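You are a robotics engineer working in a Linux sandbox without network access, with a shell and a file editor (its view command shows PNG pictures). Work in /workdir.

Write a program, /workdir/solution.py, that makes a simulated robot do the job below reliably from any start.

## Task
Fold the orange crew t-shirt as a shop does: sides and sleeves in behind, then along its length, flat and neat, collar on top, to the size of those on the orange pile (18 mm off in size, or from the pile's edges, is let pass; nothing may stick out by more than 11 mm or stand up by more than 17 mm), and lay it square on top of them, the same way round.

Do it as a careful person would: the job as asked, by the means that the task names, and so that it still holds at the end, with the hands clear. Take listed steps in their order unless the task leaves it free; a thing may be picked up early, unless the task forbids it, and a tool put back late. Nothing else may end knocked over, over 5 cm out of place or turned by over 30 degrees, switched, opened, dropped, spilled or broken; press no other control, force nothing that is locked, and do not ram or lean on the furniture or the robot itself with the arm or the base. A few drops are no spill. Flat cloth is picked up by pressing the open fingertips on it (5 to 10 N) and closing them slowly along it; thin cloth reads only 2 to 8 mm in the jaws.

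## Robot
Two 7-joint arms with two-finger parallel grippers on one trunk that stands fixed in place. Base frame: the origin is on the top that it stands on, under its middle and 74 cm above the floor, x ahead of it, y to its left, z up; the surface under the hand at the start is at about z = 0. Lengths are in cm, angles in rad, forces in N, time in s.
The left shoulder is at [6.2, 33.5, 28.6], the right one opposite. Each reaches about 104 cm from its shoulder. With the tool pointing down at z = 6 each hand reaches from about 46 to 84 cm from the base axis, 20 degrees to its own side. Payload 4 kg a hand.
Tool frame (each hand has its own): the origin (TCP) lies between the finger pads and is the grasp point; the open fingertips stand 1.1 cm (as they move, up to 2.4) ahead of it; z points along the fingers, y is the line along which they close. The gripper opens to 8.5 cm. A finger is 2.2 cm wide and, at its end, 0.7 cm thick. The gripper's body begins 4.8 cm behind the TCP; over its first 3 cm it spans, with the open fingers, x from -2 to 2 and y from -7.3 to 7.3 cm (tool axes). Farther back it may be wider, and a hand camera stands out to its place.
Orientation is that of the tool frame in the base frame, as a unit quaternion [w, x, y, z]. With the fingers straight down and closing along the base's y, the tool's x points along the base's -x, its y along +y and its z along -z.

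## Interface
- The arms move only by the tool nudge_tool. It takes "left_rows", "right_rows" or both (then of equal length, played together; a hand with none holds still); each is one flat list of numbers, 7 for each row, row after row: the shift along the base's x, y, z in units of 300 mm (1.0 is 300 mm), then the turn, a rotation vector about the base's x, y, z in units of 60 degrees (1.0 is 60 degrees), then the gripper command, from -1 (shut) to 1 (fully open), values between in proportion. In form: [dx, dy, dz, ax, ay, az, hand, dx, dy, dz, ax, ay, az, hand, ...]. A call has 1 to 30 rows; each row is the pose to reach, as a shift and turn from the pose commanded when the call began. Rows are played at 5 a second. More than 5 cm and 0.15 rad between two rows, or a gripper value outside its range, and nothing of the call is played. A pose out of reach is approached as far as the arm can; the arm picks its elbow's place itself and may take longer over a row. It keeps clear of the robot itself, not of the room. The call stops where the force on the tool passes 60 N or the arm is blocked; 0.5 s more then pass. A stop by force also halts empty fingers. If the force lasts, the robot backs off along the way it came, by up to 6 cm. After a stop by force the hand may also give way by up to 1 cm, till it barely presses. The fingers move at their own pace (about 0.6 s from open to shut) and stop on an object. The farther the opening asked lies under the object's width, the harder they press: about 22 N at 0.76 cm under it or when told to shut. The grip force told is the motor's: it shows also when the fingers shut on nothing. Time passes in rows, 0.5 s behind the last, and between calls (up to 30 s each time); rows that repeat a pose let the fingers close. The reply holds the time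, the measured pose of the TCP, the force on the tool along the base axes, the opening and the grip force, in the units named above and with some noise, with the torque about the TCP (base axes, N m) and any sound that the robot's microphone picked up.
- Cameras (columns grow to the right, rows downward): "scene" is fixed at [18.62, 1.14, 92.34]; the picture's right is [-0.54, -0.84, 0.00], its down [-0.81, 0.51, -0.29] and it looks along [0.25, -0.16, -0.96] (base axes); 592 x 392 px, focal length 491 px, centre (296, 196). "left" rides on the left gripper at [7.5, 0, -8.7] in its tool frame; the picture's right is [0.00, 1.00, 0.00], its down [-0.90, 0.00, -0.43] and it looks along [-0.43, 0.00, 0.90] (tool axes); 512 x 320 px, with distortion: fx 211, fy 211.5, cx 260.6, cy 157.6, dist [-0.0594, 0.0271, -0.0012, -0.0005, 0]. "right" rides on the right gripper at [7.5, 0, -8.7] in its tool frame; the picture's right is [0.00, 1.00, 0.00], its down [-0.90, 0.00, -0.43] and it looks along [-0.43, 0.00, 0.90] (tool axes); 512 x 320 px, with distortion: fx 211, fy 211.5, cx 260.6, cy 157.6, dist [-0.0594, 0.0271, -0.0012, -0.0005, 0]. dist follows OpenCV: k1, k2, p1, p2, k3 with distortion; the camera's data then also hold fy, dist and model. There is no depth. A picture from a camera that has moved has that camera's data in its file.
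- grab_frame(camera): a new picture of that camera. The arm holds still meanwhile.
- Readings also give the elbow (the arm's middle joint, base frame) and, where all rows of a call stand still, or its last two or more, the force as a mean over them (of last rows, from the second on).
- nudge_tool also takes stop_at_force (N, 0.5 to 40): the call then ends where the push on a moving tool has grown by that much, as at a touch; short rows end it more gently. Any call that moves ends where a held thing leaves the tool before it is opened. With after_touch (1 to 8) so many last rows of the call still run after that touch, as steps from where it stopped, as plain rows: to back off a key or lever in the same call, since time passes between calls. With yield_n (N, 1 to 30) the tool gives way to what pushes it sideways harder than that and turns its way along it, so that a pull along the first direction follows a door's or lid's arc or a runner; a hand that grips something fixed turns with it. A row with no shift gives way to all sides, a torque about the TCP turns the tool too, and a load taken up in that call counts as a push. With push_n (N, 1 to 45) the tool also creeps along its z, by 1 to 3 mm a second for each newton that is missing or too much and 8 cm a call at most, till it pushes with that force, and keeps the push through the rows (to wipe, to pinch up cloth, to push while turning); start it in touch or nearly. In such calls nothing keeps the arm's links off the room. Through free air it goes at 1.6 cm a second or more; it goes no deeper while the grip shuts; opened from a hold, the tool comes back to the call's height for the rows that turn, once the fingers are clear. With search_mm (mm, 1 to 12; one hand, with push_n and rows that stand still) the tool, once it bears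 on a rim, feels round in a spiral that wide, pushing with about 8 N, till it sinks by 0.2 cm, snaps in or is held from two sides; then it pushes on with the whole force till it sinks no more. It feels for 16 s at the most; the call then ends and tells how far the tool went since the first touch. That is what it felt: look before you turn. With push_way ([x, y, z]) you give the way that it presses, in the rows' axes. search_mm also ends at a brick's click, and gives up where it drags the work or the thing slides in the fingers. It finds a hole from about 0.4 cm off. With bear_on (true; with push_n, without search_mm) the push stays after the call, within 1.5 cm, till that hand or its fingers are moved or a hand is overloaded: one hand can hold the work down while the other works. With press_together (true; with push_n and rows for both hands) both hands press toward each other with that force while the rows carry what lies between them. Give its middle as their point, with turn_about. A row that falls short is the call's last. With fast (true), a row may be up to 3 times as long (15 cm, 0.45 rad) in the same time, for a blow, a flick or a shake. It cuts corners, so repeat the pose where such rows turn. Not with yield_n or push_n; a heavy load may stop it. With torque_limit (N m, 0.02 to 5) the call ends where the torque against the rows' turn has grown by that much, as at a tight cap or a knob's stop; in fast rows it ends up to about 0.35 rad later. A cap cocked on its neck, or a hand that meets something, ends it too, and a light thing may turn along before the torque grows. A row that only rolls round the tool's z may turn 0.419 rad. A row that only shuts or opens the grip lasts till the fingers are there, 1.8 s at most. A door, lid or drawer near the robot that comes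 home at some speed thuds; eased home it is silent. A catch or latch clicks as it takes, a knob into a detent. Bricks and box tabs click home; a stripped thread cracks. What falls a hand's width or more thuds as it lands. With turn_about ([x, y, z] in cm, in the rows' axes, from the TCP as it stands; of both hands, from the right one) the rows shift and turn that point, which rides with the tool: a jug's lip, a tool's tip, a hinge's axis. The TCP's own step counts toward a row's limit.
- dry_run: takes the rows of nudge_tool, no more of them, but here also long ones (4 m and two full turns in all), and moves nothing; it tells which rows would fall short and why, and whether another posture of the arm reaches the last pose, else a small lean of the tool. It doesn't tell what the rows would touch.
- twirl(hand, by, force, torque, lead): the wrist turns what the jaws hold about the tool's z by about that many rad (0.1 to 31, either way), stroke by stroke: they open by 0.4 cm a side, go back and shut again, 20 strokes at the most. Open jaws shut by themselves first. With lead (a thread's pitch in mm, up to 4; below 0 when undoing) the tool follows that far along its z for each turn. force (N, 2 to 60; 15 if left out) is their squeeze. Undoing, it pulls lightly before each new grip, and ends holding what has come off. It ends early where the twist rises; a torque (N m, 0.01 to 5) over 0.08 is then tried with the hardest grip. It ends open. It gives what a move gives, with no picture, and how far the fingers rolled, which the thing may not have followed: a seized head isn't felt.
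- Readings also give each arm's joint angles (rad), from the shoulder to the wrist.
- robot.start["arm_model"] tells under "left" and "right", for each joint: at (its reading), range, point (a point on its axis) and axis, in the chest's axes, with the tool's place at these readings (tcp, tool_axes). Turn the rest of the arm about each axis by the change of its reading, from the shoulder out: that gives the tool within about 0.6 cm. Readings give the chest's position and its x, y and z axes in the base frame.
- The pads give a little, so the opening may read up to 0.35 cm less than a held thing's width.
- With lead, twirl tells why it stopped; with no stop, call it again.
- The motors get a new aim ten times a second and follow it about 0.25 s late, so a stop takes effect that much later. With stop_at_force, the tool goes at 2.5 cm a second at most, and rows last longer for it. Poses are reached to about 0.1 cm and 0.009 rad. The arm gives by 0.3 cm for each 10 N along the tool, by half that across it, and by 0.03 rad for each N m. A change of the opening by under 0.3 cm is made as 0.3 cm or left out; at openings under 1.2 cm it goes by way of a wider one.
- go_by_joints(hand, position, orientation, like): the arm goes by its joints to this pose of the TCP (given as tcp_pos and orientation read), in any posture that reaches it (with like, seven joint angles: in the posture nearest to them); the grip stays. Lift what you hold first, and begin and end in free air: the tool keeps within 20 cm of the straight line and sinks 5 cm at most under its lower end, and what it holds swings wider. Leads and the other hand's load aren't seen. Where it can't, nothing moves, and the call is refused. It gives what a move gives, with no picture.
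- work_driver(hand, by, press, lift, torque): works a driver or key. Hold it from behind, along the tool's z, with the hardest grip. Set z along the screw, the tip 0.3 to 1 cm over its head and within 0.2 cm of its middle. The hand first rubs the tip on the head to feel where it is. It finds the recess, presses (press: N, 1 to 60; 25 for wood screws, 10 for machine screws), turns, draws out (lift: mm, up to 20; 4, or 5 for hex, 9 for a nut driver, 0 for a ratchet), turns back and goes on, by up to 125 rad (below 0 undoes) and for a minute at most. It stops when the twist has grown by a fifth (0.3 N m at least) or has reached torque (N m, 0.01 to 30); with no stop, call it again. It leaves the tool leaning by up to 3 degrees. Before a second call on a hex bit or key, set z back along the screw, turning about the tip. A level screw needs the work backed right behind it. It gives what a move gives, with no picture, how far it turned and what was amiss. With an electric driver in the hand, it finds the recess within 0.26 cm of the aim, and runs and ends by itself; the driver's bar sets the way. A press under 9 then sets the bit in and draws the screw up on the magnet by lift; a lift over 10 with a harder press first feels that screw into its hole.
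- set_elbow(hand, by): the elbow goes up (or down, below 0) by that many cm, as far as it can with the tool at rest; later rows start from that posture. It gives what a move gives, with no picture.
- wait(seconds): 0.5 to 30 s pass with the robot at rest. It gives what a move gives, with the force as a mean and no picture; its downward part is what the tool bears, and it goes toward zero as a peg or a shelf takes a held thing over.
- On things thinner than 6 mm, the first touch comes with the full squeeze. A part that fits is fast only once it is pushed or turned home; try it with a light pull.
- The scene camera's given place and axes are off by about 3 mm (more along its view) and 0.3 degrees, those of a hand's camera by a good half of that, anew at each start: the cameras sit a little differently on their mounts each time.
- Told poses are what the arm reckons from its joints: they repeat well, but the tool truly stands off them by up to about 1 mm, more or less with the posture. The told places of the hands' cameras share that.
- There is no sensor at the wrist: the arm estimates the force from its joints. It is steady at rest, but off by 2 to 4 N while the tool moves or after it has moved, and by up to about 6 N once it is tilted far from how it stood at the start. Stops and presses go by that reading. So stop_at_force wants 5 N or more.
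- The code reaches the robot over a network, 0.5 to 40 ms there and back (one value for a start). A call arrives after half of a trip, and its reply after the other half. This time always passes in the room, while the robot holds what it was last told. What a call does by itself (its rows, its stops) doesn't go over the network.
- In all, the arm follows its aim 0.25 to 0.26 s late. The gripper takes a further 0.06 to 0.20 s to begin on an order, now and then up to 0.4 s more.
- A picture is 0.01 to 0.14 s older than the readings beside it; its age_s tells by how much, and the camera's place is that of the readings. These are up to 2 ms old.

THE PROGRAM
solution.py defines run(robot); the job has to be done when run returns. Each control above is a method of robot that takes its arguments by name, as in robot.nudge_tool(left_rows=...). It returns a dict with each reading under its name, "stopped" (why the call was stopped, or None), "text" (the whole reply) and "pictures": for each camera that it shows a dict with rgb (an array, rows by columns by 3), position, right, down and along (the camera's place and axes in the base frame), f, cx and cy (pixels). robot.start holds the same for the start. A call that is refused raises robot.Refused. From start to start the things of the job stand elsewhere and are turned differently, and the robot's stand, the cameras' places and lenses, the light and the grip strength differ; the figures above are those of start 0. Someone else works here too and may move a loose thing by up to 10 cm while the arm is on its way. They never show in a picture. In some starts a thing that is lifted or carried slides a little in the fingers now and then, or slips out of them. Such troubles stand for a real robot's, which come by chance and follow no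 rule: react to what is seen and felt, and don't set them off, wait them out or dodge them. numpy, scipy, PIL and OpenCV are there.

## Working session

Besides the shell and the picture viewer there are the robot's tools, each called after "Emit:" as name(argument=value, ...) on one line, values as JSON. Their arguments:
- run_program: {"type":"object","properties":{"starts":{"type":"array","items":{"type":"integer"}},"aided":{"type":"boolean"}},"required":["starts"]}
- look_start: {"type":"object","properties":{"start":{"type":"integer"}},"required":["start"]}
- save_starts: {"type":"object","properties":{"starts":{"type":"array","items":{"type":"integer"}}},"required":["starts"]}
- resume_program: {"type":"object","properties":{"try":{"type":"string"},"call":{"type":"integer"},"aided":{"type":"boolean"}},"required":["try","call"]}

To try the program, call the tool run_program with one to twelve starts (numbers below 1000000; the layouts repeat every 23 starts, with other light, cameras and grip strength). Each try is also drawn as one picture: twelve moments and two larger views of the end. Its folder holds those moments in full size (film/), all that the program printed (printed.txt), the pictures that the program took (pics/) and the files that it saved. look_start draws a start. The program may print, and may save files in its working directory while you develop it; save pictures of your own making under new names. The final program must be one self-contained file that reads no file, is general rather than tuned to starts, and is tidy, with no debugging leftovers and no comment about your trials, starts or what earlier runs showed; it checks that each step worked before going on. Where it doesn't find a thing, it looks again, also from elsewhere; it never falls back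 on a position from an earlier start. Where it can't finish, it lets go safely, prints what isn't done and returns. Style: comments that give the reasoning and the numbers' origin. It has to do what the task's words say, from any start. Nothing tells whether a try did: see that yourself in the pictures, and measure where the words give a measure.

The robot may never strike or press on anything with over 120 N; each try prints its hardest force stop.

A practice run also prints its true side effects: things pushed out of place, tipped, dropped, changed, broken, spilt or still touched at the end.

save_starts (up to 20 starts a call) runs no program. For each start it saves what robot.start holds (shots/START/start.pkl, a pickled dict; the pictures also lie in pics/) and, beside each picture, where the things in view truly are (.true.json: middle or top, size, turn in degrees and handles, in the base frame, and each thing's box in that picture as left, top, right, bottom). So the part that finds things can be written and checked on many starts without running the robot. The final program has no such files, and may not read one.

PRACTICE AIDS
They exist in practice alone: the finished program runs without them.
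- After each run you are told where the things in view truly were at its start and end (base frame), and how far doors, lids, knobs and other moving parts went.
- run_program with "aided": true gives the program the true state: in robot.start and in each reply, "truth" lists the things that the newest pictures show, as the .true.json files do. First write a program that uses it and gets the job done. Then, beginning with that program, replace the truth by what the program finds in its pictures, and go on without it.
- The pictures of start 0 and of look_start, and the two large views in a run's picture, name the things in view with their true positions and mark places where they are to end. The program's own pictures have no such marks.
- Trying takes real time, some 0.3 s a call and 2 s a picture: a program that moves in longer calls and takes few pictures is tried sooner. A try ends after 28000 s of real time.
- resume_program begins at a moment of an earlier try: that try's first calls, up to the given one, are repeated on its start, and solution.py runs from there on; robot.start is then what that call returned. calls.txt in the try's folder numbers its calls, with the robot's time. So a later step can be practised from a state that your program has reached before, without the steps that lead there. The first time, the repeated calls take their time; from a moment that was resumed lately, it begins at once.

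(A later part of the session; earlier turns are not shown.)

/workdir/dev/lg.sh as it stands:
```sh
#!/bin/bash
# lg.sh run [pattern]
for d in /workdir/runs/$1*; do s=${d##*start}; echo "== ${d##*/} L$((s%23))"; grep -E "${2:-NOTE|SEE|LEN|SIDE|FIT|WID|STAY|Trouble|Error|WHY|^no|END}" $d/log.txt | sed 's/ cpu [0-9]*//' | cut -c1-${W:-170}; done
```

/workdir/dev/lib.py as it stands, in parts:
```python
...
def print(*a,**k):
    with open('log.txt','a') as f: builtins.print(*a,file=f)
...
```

```bash
cd /workdir && W=130 dev/lg.sh 060 'NOTE lay|NOTE no|NOTE ready|SEE|WID|Trouble|Error|NOTE tuck|NOTE slide' | grep -v '^SEE heap' | sed 's/unseen.*//; s/NOTE //; s/.left./L/; s/.right./R/' | head -230
```

```text
== 060_start483 L0
lay (R,) [42.0, 12.0] 170 80 64.0 0.09 0.05 0.04
SEE lane area 646 print 14 
lay (R,) [52.0, 18.0] 160 70 64.0 0.09 0.07 0.06
SEE lane area 555 print 5 
lay (R, L) [56.0, -22.0] -90 0 40.0 0.37 0.32 0.29
SEE diag area 1184 print 65 
ready [0.3, 1.2, 45.8]
no the shirt's side is not flat
lay (R, L) [28.0, -22.0] -80 -170 32.0 2.35 1.68 0.97
SEE side area 894 print 4 
lay (R, L) [24.0, -28.0] -60 -150 39.0 1.37 0.99 0.67
lay (R, L) [56.0, -26.0] -90 0 39.0 1.43 1.0 0.76
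SEE side area 1160 print 0 
lay (R, L) [24.0, -28.0] -60 -150 39.0 1.24 0.99 0.67
SEE side area 1050 print 46 
lay (R, L) [56.0, -4.0] -90 0 39.0 1.0 0.92 0.66
lay (R, L) [56.0, -26.0] -90 0 39.0 0.94 0.89 0.76
lay (R, L) [56.0, -4.0] -90 0 39.0 1.04 0.94 0.66
SEE side area 1110 print 74 
lay (L, R) [28.0, -30.0] 100 -170 32.0 2.05 1.57 0.79
lay (L, R) [28.0, -24.0] 110 -160 32.0 2.42 1.64 0.71
lay (R, L) [28.0, -12.0] -100 170 32.0 2.12 1.75 0.84
SEE side area 742 print 9 
lay (R,) [52.0, 18.0] 160 70 64.0 0.13 0.08 0.06
SEE lane area 666 print 0 
lay (R,) [52.0, 18.0] 160 70 64.0 0.1 0.07 0.06
SEE lane area 649 print 0 
lay (R, L) [56.0, -22.0] -90 0 40.0 0.48 0.36 0.29
SEE diag area 1016 print 52 
ready [0.4, 1.4, 44.8]
no the shirt's side is not flat
lay (L, R) [30.0, -30.0] 110 -160 32.0 1.13 0.96 0.8
== 060_start484 L1
lay (R,) [18.0, 6.0] -160 110 64.0 0.13 0.11 0.08
SEE lane area 494 print 0 
lay (R,) [18.0, 6.0] -160 110 64.0 0.13 0.11 0.08
SEE lane area 625 print 19 
lay (R, L) [50.0, -18.0] -90 0 32.0 0.63 0.52 0.43
SEE diag area 852 print 13 
lay (L, R) [24.0, -26.0] 110 -160 32.0 1.26 1.1 0.76
lay (R, L) [24.0, -30.0] -80 -170 32.0 2.12 1.85 1.39
no the arms do not reach the holds
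SEE side area 1167 print 40 
lay (R, L) [24.0, -12.0] -90 180 32.0 2.11 1.96 1.08
lay (R, L) [24.0, -12.0] -90 180 32.0 1.99 1.94 1.08
lay (R, L) [24.0, -12.0] -90 180 32.0 2.11 1.96 1.08
SEE side area 653 print 11 
lay (L, R) [48.0, -18.0] 100 10 32.0 1.03 0.95 0.91
SEE side area 1103 print 41 
ready [0.4, 1.3, 42.5]
no the shirt's side is not flat
lay (L, R) [26.0, -28.0] 120 -150 32.0 1.48 0.98 0.82
SEE side area 880 print 7 
lay (L, R) [24.0, -26.0] 110 -160 32.0 1.28 1.08 0.76
SEE side area 841 print 0 
lay (R,) [18.0, 6.0] -160 110 64.0 0.26 0.15 0.08
SEE lane area 610 print 47 
ready [0.2, 2.4, 43.8]
no the shirt's side is not flat
lay (R, L) [48.0, -16.0] -80 10 32.0 1.26 1.18 1.1
SEE side area 891 print 6 
lay (R, L) [48.0, -6.0] -80 10 32.0 1.76 1.45 1.01
SEE side area 996 print 0 
lay (L, R) [48.0, -18.0] 100 10 32.0 1.26 1.09 0.91
lay (L, R) [48.0, -18.0] 100 10 32.0 1.17 1.09 0.91
lay (R, L) [48.0, -16.0] -80 10 32.0 1.33 1.28 1.1
== 060_start485 L2
lay (L,) [28.0, -16.0] -10 -100 64.0 0.08 0.05 0.01
SEE lane area 532 print 0 
lay (L,) [28.0, -16.0] -10 -100 64.0 0.06 0.04 0.01
SEE lane area 548 print 0 
lay (L, R) [32.0, 30.0] 60 150 40.0 0.59 0.46 0.27
SEE diag area 1060 print 0 
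lay (L, R) [28.0, 24.0] 70 160 39.0 0.99 0.94 0.65
SEE side area 812 print 12 
lay (R, L) [26.0, 28.0] -110 160 39.0 0.94 0.83 0.53
lay (R, L) [26.0, 28.0] -110 160 39.0 0.95 0.83 0.53
lay (R, L) [58.0, 8.0] -130 -40 39.0 0.86 0.81 0.65
SEE side area 851 print 0 
lay (R, L) [26.0, 28.0] -110 160 39.0 0.88 0.82 0.53
lay (R, L) [24.0, 28.0] -110 160 39.0 1.25 1.2 0.5
lay (R, L) [26.0, 28.0] -110 160 39.0 0.9 0.84 0.53
SEE side area 672 print 1 
lay (R, L) [26.0, 28.0] -110 160 39.0 0.88 0.83 0.53
lay (R, L) [26.0, 28.0] -110 160 39.0 0.91 0.82 0.53
lay (R, L) [26.0, 28.0] -110 160 39.0 1.11 0.91 0.53
SEE side area 1049 print 0 
lay (R, L) [28.0, 22.0] -110 160 39.0 1.24 1.16 0.67
lay (R, L) [58.0, 8.0] -130 -40 39.0 0.9 0.82 0.65
SEE side area 1100 print 58 
lay (L,) [28.0, -16.0] -10 -100 64.0 0.12 0.06 0.01
SEE lane area 666 print 0 
lay (L,) [28.0, -16.0] -10 -100 64.0 0.16 0.07 0.01
SEE lane area 802 print 0 
lay (L, R) [32.0, 30.0] 60 150 40.0 0.65 0.48 0.27
SEE diag area 1044 print 14 
lay (L, R) [58.0, 8.0] 50 -40 39.0 0.99 0.94 0.77
== 060_start486 L3
lay (R,) [42.0, -46.0] 20 -70 64.0 0.25 0.23 0.16
SEE lane area 649 print 0 
lay (R,) [42.0, -46.0] 20 -70 64.0 0.26 0.23 0.16
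SEE lane area 617 print 0 
lay (L, R) [46.0, -14.0] 90 0 25.0 1.14 1.1 1.06
SEE diag area 482 print 0 
lay (L, R) [46.0, -28.0] 90 0 32.0 1.8 1.75 1.71
lay (R, L) [46.0, -26.0] -90 0 32.0 2.46 2.19 2.05
SEE side area 945 print 48 
ready [1.1, 0.2, 37.6]
no the shirt's side is not flat
lay (L, R) [18.0, -40.0] 90 180 32.0 2.41 1.59 1.2
SEE side area 969 print 5 
lay (L, R) [22.0, -26.0] 110 -160 32.0 2.36 1.6 1.08
SEE side area 802 print 0 
lay (L, R) [22.0, -26.0] 110 -160 32.0 2.37 1.58 1.08
SEE side area 764 print 5 
lay (L, R) [22.0, -26.0] 110 -160 32.0 2.16 1.59 1.08
SEE side area 982 print 0 
lay (R,) [42.0, -46.0] 20 -70 64.0 0.44 0.29 0.16
SEE lane area 670 print 0 
lay (R,) [42.0, -46.0] 20 -70 64.0 0.25 0.23 0.16
SEE lane area 641 print 0 
lay (R,) [42.0, -46.0] 20 -70 64.0 0.25 0.22 0.16
SEE lane area 658 print 0 
lay (L, R) [46.0, -14.0] 90 0 25.0 1.14 1.1 1.06
== 060_start487 L4
lay (L,) [20.0, -8.0] -10 -100 64.0 0.48 0.41 0.38
SEE lane area 567 print 0 
lay (R,) [66.0, 22.0] 130 40 64.0 1.91 0.91 0.26
SEE lane area 708 print 0 
lay (R, L) [48.0, 0.0] -130 -40 25.0 1.46 1.42 1.37
SEE diag area 775 print 0 
lay (R, L) [46.0, -4.0] -130 -40 32.0 3.31 2.33 1.82
lay (L, R) [44.0, -2.0] 40 -50 26.0 3.22 3.18 3.14
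lay (L, R) [44.0, -2.0] 40 -50 26.0 4.39 3.57 3.14
SEE side area 910 print 0 
lay (R, L) [46.0, -4.0] -130 -40 32.0 3.88 2.67 1.82
SEE side area 1164 print 61 
lay (L,) [26.0, -20.0] 0 -90 64.0 1.51 0.68 0.27
SEE lane area 689 print 0 
lay (R,) [66.0, 22.0] 130 40 64.0 0.93 0.58 0.26
SEE lane area 689 print 0 
lay (R, L) [48.0, 0.0] -130 -40 25.0 1.46 1.43 1.37
SEE diag area 800 print 8 
lay (L, R) [18.0, 4.0] 80 170 32.0 4.35 3.21 1.55
SEE side area 666 print 11 
lay (R, L) [44.0, -2.0] -140 -50 26.0 3.07 2.53 2.32
SEE side area 443 print 13 
lay (L, R) [24.0, 32.0] 80 170 32.0 3.9 3.64 3.26
lay (R, L) [46.0, -4.0] -130 -40 32.0 2.33 2.0 1.82
lay (L, R) [18.0, 4.0] 80 170 32.0 4.41 3.23 1.55
SEE side area 475 print 0 
lay (R, L) [46.0, -4.0] -130 -40 32.0 2.23 2.03 1.82
lay (R, L) [46.0, -4.0] -130 -40 32.0 2.86 2.58 1.82
lay (R, L) [46.0, -4.0] -130 -40 32.0 3.27 2.32 1.82
== 060_start489 L6
lay (R,) [40.0, -54.0] 20 -70 64.0 0.18 0.16 0.12
SEE lane area 620 print 0 
lay (R,) [40.0, -54.0] 20 -70 64.0 0.21 0.17 0.12
SEE lane area 573 print 0 
lay (L, R) [46.0, -24.0] 90 0 32.0 1.03 0.99 0.96
SEE diag area 583 print 0 
lay (R, L) [26.0, -28.0] -60 -150 26.0 5.05 4.43 3.48
lay (R, L) [46.0, -28.0] -90 0 32.0 4.47 4.44 4.41
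lay (R, L) [40.0, -18.0] -80 10 26.0 4.74 4.62 4.45
SEE side area 379 print 0 
lay (R, L) [46.0, -28.0] -90 0 32.0 4.51 4.45 4.41
lay (R, L) [46.0, -28.0] -90 0 32.0 4.48 4.44 4.41
SEE side area 832 print 0 
lay (R,) [40.0, -54.0] 20 -70 64.0 0.24 0.18 0.12
SEE lane area 744 print 0 
lay (R,) [40.0, -54.0] 20 -70 64.0 0.29 0.2 0.12
SEE lane area 637 print 1 
lay (R,) [40.0, -54.0] 20 -70 64.0 0.25 0.18 0.12
SEE lane area 890 print 0 
lay (L, R) [18.0, -38.0] 100 -170 32.0 0.97 0.73 0.68
SEE diag area 934 print 4 
lay (R, L) [26.0, -26.0] -60 -150 26.0 3.77 3.63 3.45
lay (R, L) [26.0, -28.0] -60 -150 26.0 4.07 3.62 3.48
lay (R, L) [26.0, -28.0] -60 -150 26.0 3.96 3.65 3.48
SEE side area 1037 print 0 
lay (L, R) [22.0, -26.0] 90 180 32.0 4.49 3.36 1.4
lay (L, R) [18.0, -38.0] 100 -170 32.0 3.62 2.39 0.92
lay (R, L) [26.0, -28.0] -60 -150 26.0 6.85 5.13 3.48
Trouble the pose was not reached
SEE unknown area 570 print 18 
lay (R,) [36.0, 4.0] 170 80 64.0 1.66 0.64 0.13
== 060_start491 L8
lay (L,) [26.0, -28.0] 0 -90 64.0 0.33 0.21 0.16
SEE lane area 613 print 0 
lay (L,) [26.0, -28.0] 0 -90 64.0 0.19 0.17 0.16
SEE lane area 661 print 0 
lay (L, R) [16.0, 42.0] 90 180 25.0 3.63 2.64 2.22
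SEE diag area 543 print 6 
lay (R, L) [16.0, 42.0] -70 -160 26.0 4.8 3.66 2.38
lay (R, L) [16.0, 42.0] -70 -160 26.0 4.18 2.93 2.38
lay (R, L) [16.0, 42.0] -70 -160 26.0 4.63 3.66 2.38
SEE side area 486 print 0 
lay (R, L) [16.0, 42.0] -70 -160 26.0 4.64 3.61 2.38
lay (R, L) [16.0, 44.0] -70 -160 26.0 4.7 3.59 2.45
lay (R, L) [16.0, 42.0] -70 -160 26.0 4.06 2.98 2.38
SEE side area 837 print 0 
lay (R, L) [16.0, 44.0] -70 -160 26.0 4.47 3.56 2.45
lay (R, L) [18.0, 42.0] -80 -170 26.0 4.0 3.26 2.75
lay (R, L) [16.0, 44.0] -70 -160 26.0 4.79 3.64 2.45
SEE side area 672 print 0 
lay (R, L) [12.0, 44.0] -50 -140 26.0 4.62 3.43 2.6
lay (R, L) [16.0, 44.0] -70 -160 26.0 4.78 3.71 2.45
lay (R, L) [16.0, 44.0] -70 -160 26.0 4.35 3.53 2.45
SEE side area 614 print 0 
lay (R, L) [10.0, 46.0] -50 -140 26.0 5.73 3.53 2.7
lay (L, R) [14.0, 44.0] 120 -150 26.0 8.02 6.72 5.33
lay (R, L) [12.0, 44.0] -50 -140 26.0 4.69 3.44 2.6
SEE side area 466 print 0 
lay (L,) [26.0, -28.0] 0 -90 64.0 0.23 0.17 0.16
SEE lane area 639 print 0 
lay (L,) [26.0, -28.0] 0 -90 64.0 0.19 0.17 0.16
SEE lane area 565 print 2 
lay (L, R) [16.0, 42.0] 110 -160 25.0 2.53 2.3 2.14
SEE diag area 631 print 10 
lay (R, L) [16.0, 42.0] -70 -160 26.0 5.56 4.45 2.38
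== 060_start492 L9
lay (L,) [24.0, -12.0] -10 -100 64.0 0.08 0.05 0.03
SEE lane area 616 print 0 
lay (L,) [24.0, -12.0] -10 -100 64.0 0.18 0.09 0.03
SEE lane area 774 print 0 
lay (L, R) [42.0, 32.0] 100 10 25.0 2.02 1.61 1.35
SEE diag area 422 print 0 
lay (R, L) [20.0, 28.0] -80 -170 32.0 1.91 1.86 1.04
lay (R, L) [24.0, 28.0] -70 -160 32.0 2.06 2.01 1.08
```

```bash
cd /workdir && cat dev/tt.py; python3 dev/tt.py 12 160 '060_start48[3-9]/top_*'; python3 -c "
import cv2;print(cv2.imread('dev/v.png').shape)"
```

```text
# tt.py cols size glob... : sheet of top views (cropped about the middle by CROP)
import sys,glob,cv2,numpy as np,os,re
c,W=int(sys.argv[1]),int(sys.argv[2]); k=float(os.environ.get('CROP',1))
key=lambda f:[int(x) for x in re.findall(r'\d+',f)]
fs=sorted({f for g in sys.argv[3:] for f in glob.glob('/workdir/runs/'+g)},key=key); ims=[]
for f in fs:
    a=cv2.imread(f); h,w=a.shape[:2]; a=a[int(h*(1-k)/2):int(h*(1+k)/2),int(w*(1-k)/2):int(w*(1+k)/2)]
    s=W/max(a.shape[:2]); a=cv2.resize(a,None,fx=s,fy=s,interpolation=cv2.INTER_AREA)[:W,:W]; im=np.zeros((W,W,3),'u1'); im[:a.shape[0],:a.shape[1]]=a
    d=f.split('/')[-2]; t=f"{d[:3]}s{d.split('start')[1]}L{key(d)[1]%23} {f.split('/')[-1][:-4].replace('top_','')}"
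    cv2.putText(im,t,(3,13),0,.45,(0,0,0),3); cv2.putText(im,t,(3,13),0,.45,(0,255,255),1); ims.append(im)
while len(ims)%c: ims.append(ims[0]*0)
cv2.imwrite('/workdir/dev/v.png',np.vstack([np.hstack(ims[i:i+c]) for i in range(0,len(ims),c)]))
(960, 1920, 3)
```

View /workdir/dev/v.png

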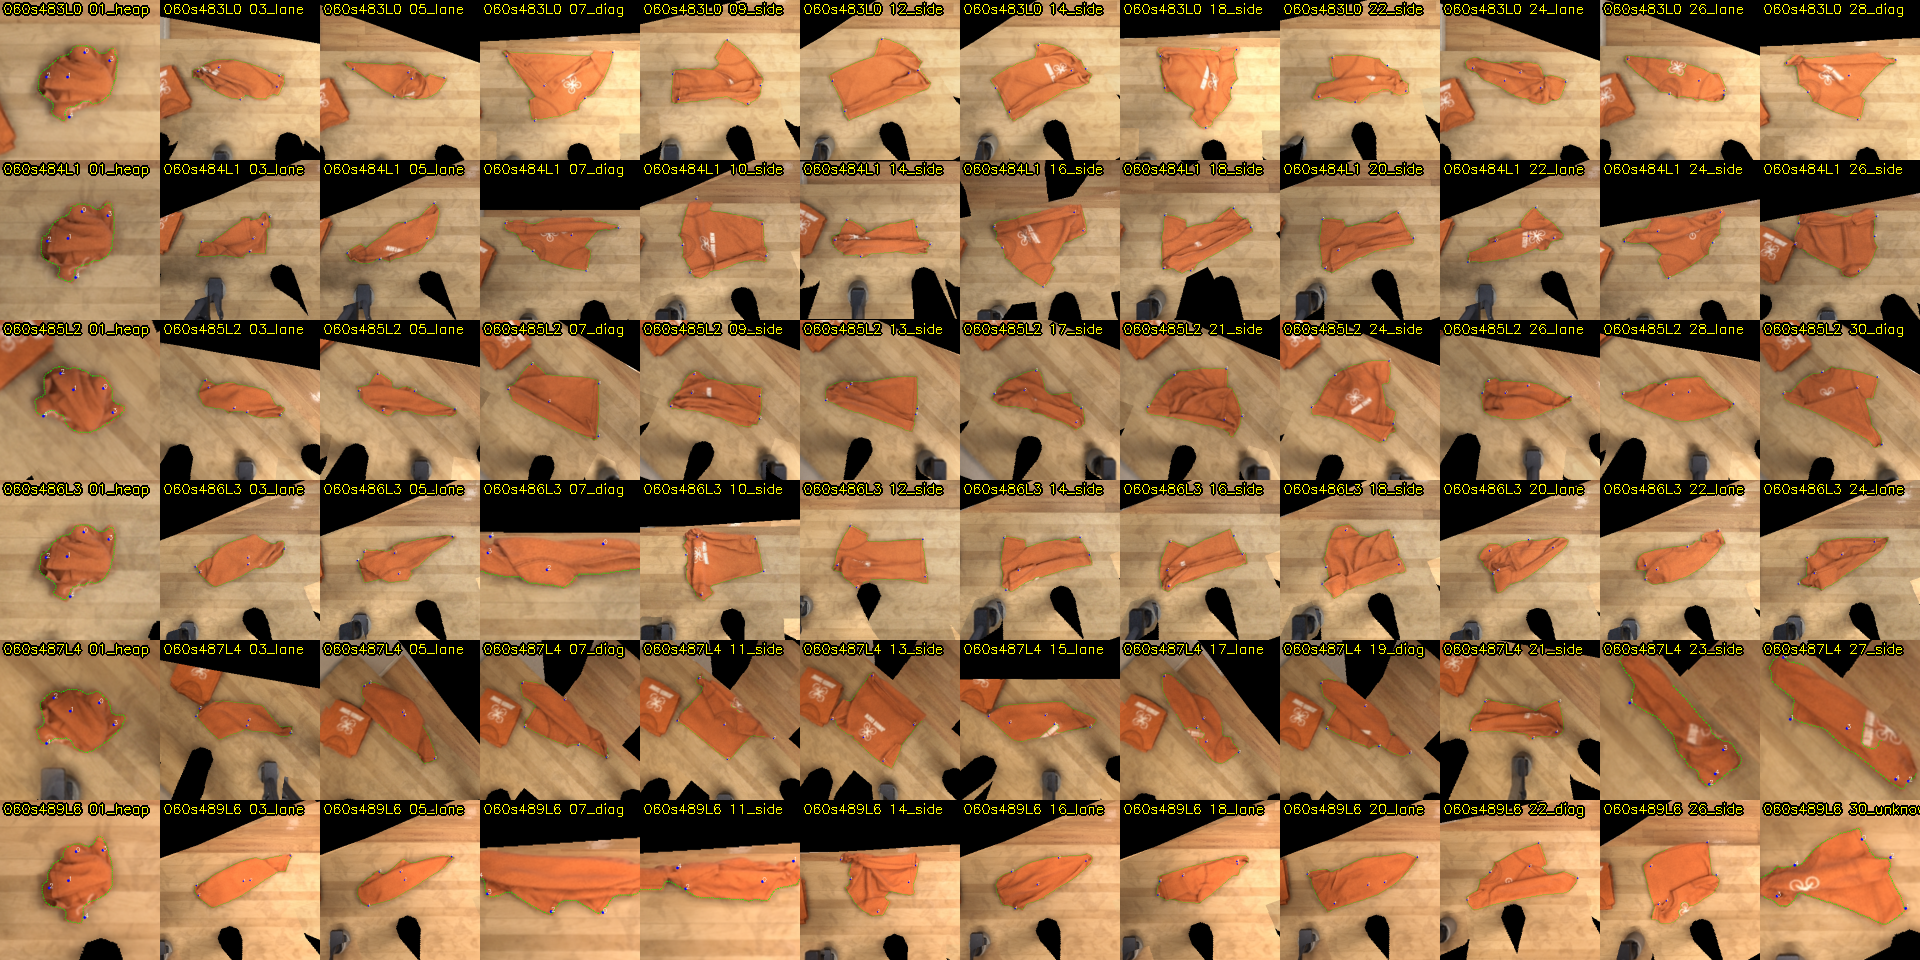

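```bash
cd /workdir && CROP=.85 python3 dev/tt.py 6 320 '060_start48[35]/top_*[de].png' '060_start48[35]/top_*diag.png' && python3 - <<'X'
import glob
print(sorted(x.split('/')[-1] for x in glob.glob('/workdir/runs/060_start483/*')))
X
```

```text
['calls.txt', 'film', 'film.png', 'log.txt', 'pics', 'pics.pkl', 'plan_02_lay.png', 'plan_04_lay.png', 'plan_06_lay.png', 'plan_08_lay.png', 'plan_10_lay.png', 'plan_11_lay.png', 'plan_13_lay.png', 'plan_15_lay.png', 'plan_16_lay.png', 'plan_17_lay.png', 'plan_19_lay.png', 'plan_20_lay.png', 'plan_21_lay.png', 'plan_23_lay.png', 'plan_25_lay.png', 'plan_27_lay.png', 'plan_29_lay.png', 'printed.txt', 'solution.py', 'states.pkl', 'top_01_heap.png', 'top_03_lane.png', 'top_05_lane.png', 'top_07_diag.png', 'top_09_side.png', 'top_12_side.png', 'top_14_side.png', 'top_18_side.png', 'top_22_side.png', 'top_24_lane.png', 'top_26_lane.png', 'top_28_diag.png']
```

View /workdir/dev/v.png

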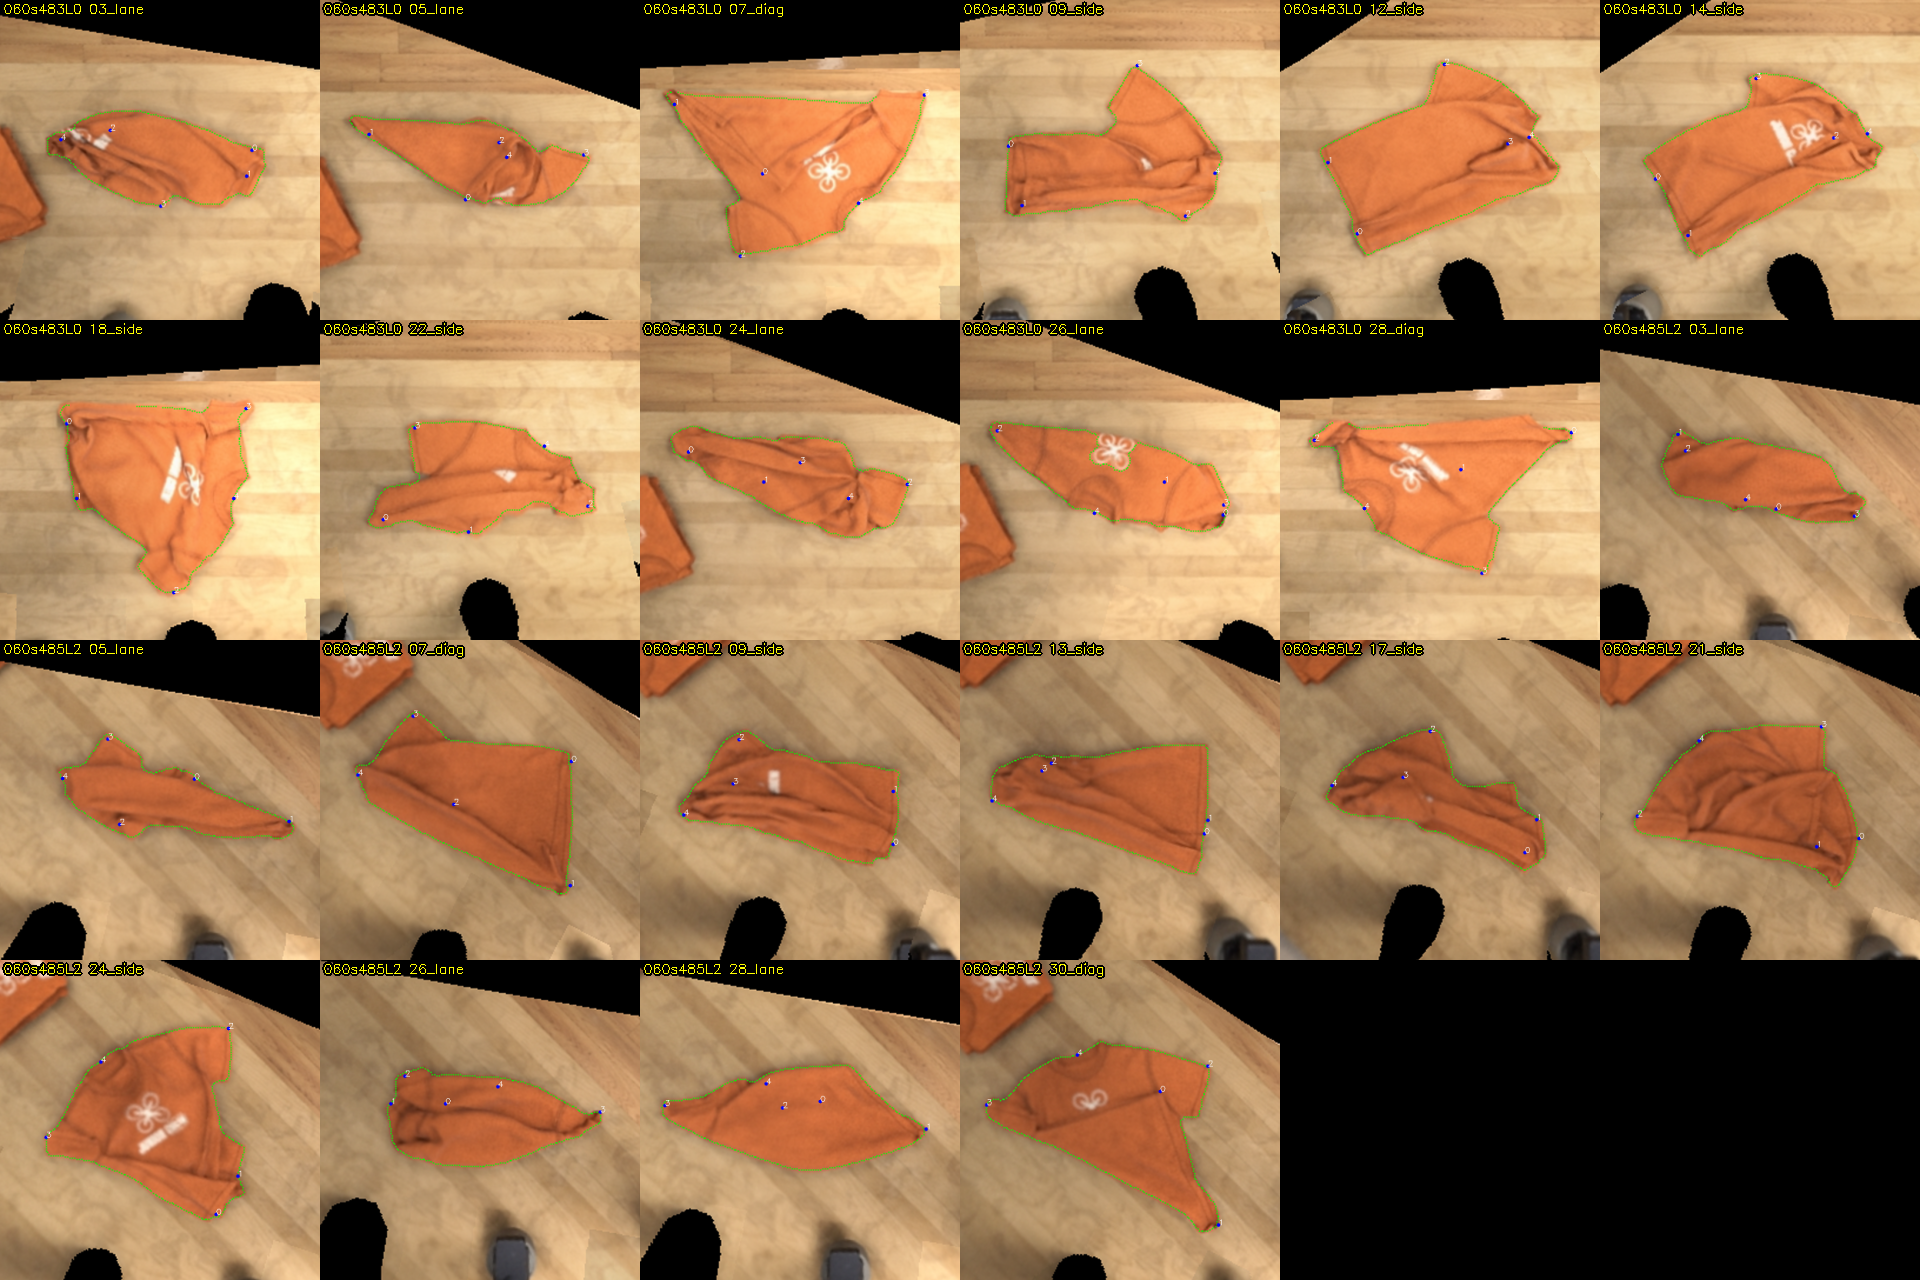

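```bash
cd /workdir && grep -n "def drawn_out" -A14 old/src_058/*.py; grep -n "Lay(rig" old/src_058/g_job.py; CROP=.85 python3 dev/tt.py 8 240 '058*/top_*side.png'; W=90 dev/lg.sh 058 'NOTE lay|SEE side' | grep -B1 "SEE side" | grep -v '^--' | head -80
```

```text
old/src_058/f_hands.py:47:def drawn_out(hang):
old/src_058/f_hands.py-48-    """The stops (as in Lay) that draw a shirt out flat which hangs down by `hang`."""
old/src_058/f_hands.py-49-    return lambda draw: [(draw, hang + 4, 0), (0.36 * draw, 0.45 * hang + 2, 15), (0 * draw, 3.3, 30)]
old/src_058/f_hands.py-50-
old/src_058/f_hands.py-51-
old/src_058/f_hands.py-52-class Lay:
old/src_058/f_hands.py-53-    """A kind of lay, and its price at every place on the bench.
old/src_058/f_hands.py-54-
old/src_058/f_hands.py-55-    In a lay the shirt is lifted by one hold, or two that are `span` apart when taut,
old/src_058/f_hands.py-56-    until it hangs free; then it is drawn down onto the top so that it trails out flat
old/src_058/f_hands.py-57-    behind the hands. It ends in a frame: the origin between the hands, the first axis
old/src_058/f_hands.py-58-    toward the first hold, the second along the cloth.
old/src_058/f_hands.py-59-
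old/src_058/f_hands.py-60-    stops(draw) gives the hands' way as (place on the second axis, height, degrees by
old/src_058/f_hands.py-61-    which the fingers trail); `draws` are (place where it begins, price). judge(frames)
177:        self.fold = Lay(rig, bench, norm(np.subtract(*FOLD_HANDS)), side_folds, ((-6, 0), (-1, 0.3)), folded)
178:        self.side = Lay(rig, bench, norm(TIP - HEM) - 4, drawn_out(50), ((56, 0), (48, 0.2), (42, 0.5)), opened, 8.0)
179:        self.diagonal = Lay(rig, bench, DIAGONAL - 6, drawn_out(34), ((40, 0), (33, 0.2), (26, 0.6)), halved)
180:        self.lane = Lay(rig, bench, 0, drawn_out(56), ((58, 0), (50, 0.4)), long)
NOTE lay ('left', 'right') [54.0, 2.0] 130 40 48.0 2.18 2.01 0.82
SEE side area 1337 print 0 unseen 0.0 centre [39.2 -8.7]
NOTE lay ('left', 'right') [18.0, -28.0] 90 180 45.31 3.37 3.24 2.15
SEE side area 1405 print 21 unseen 0.0 centre [38.8 -6.6]
NOTE lay ('left', 'right') [18.0, -28.0] 90 180 45.31 3.51 3.24 2.15
SEE side area 1160 print 0 unseen 0.0 centre [43.5 -3.7]
NOTE lay ('left', 'right') [52.0, -6.0] 120 30 42.0 1.92 1.8 1.25
SEE side area 1201 print 21 unseen 0.0 centre [ 38.1 -13.8]
NOTE lay ('left', 'right') [52.0, -6.0] 120 30 42.0 4.85 4.79 1.25
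SEE side area 1110 print 44 unseen 0.0 centre [ 37.  -12.7]
NOTE lay ('left', 'right') [52.0, -6.0] 120 30 42.0 1.9 1.79 1.25
SEE side area 1006 print 48 unseen 0.0 centre [ 40.7 -17.7]
NOTE lay ('left', 'right') [62.0, 14.0] 70 -20 48.0 0.89 0.5 0.12
SEE side area 1424 print 0 unseen 0.0 centre [42.4 20.8]
NOTE lay ('left', 'right') [54.0, 4.0] 60 -30 42.0 2.66 1.96 0.96
SEE side area 1114 print 32 unseen 0.0 centre [40.3 11.4]
NOTE lay ('left', 'right') [54.0, -2.0] 50 -40 48.0 2.72 2.0 0.99
SEE side area 1102 print 44 unseen 0.0 centre [38.9 11.4]
NOTE lay ('left', 'right') [62.0, 6.0] 100 10 48.0 0.64 0.59 0.22
SEE side area 1184 print 0 unseen 0.0 centre [38.8  2.6]
NOTE lay ('right', 'left') [54.0, -2.0] -130 -40 48.0 0.93 0.75 0.32
SEE side area 1528 print 63 unseen 0.0 centre [39.  11.1]
```

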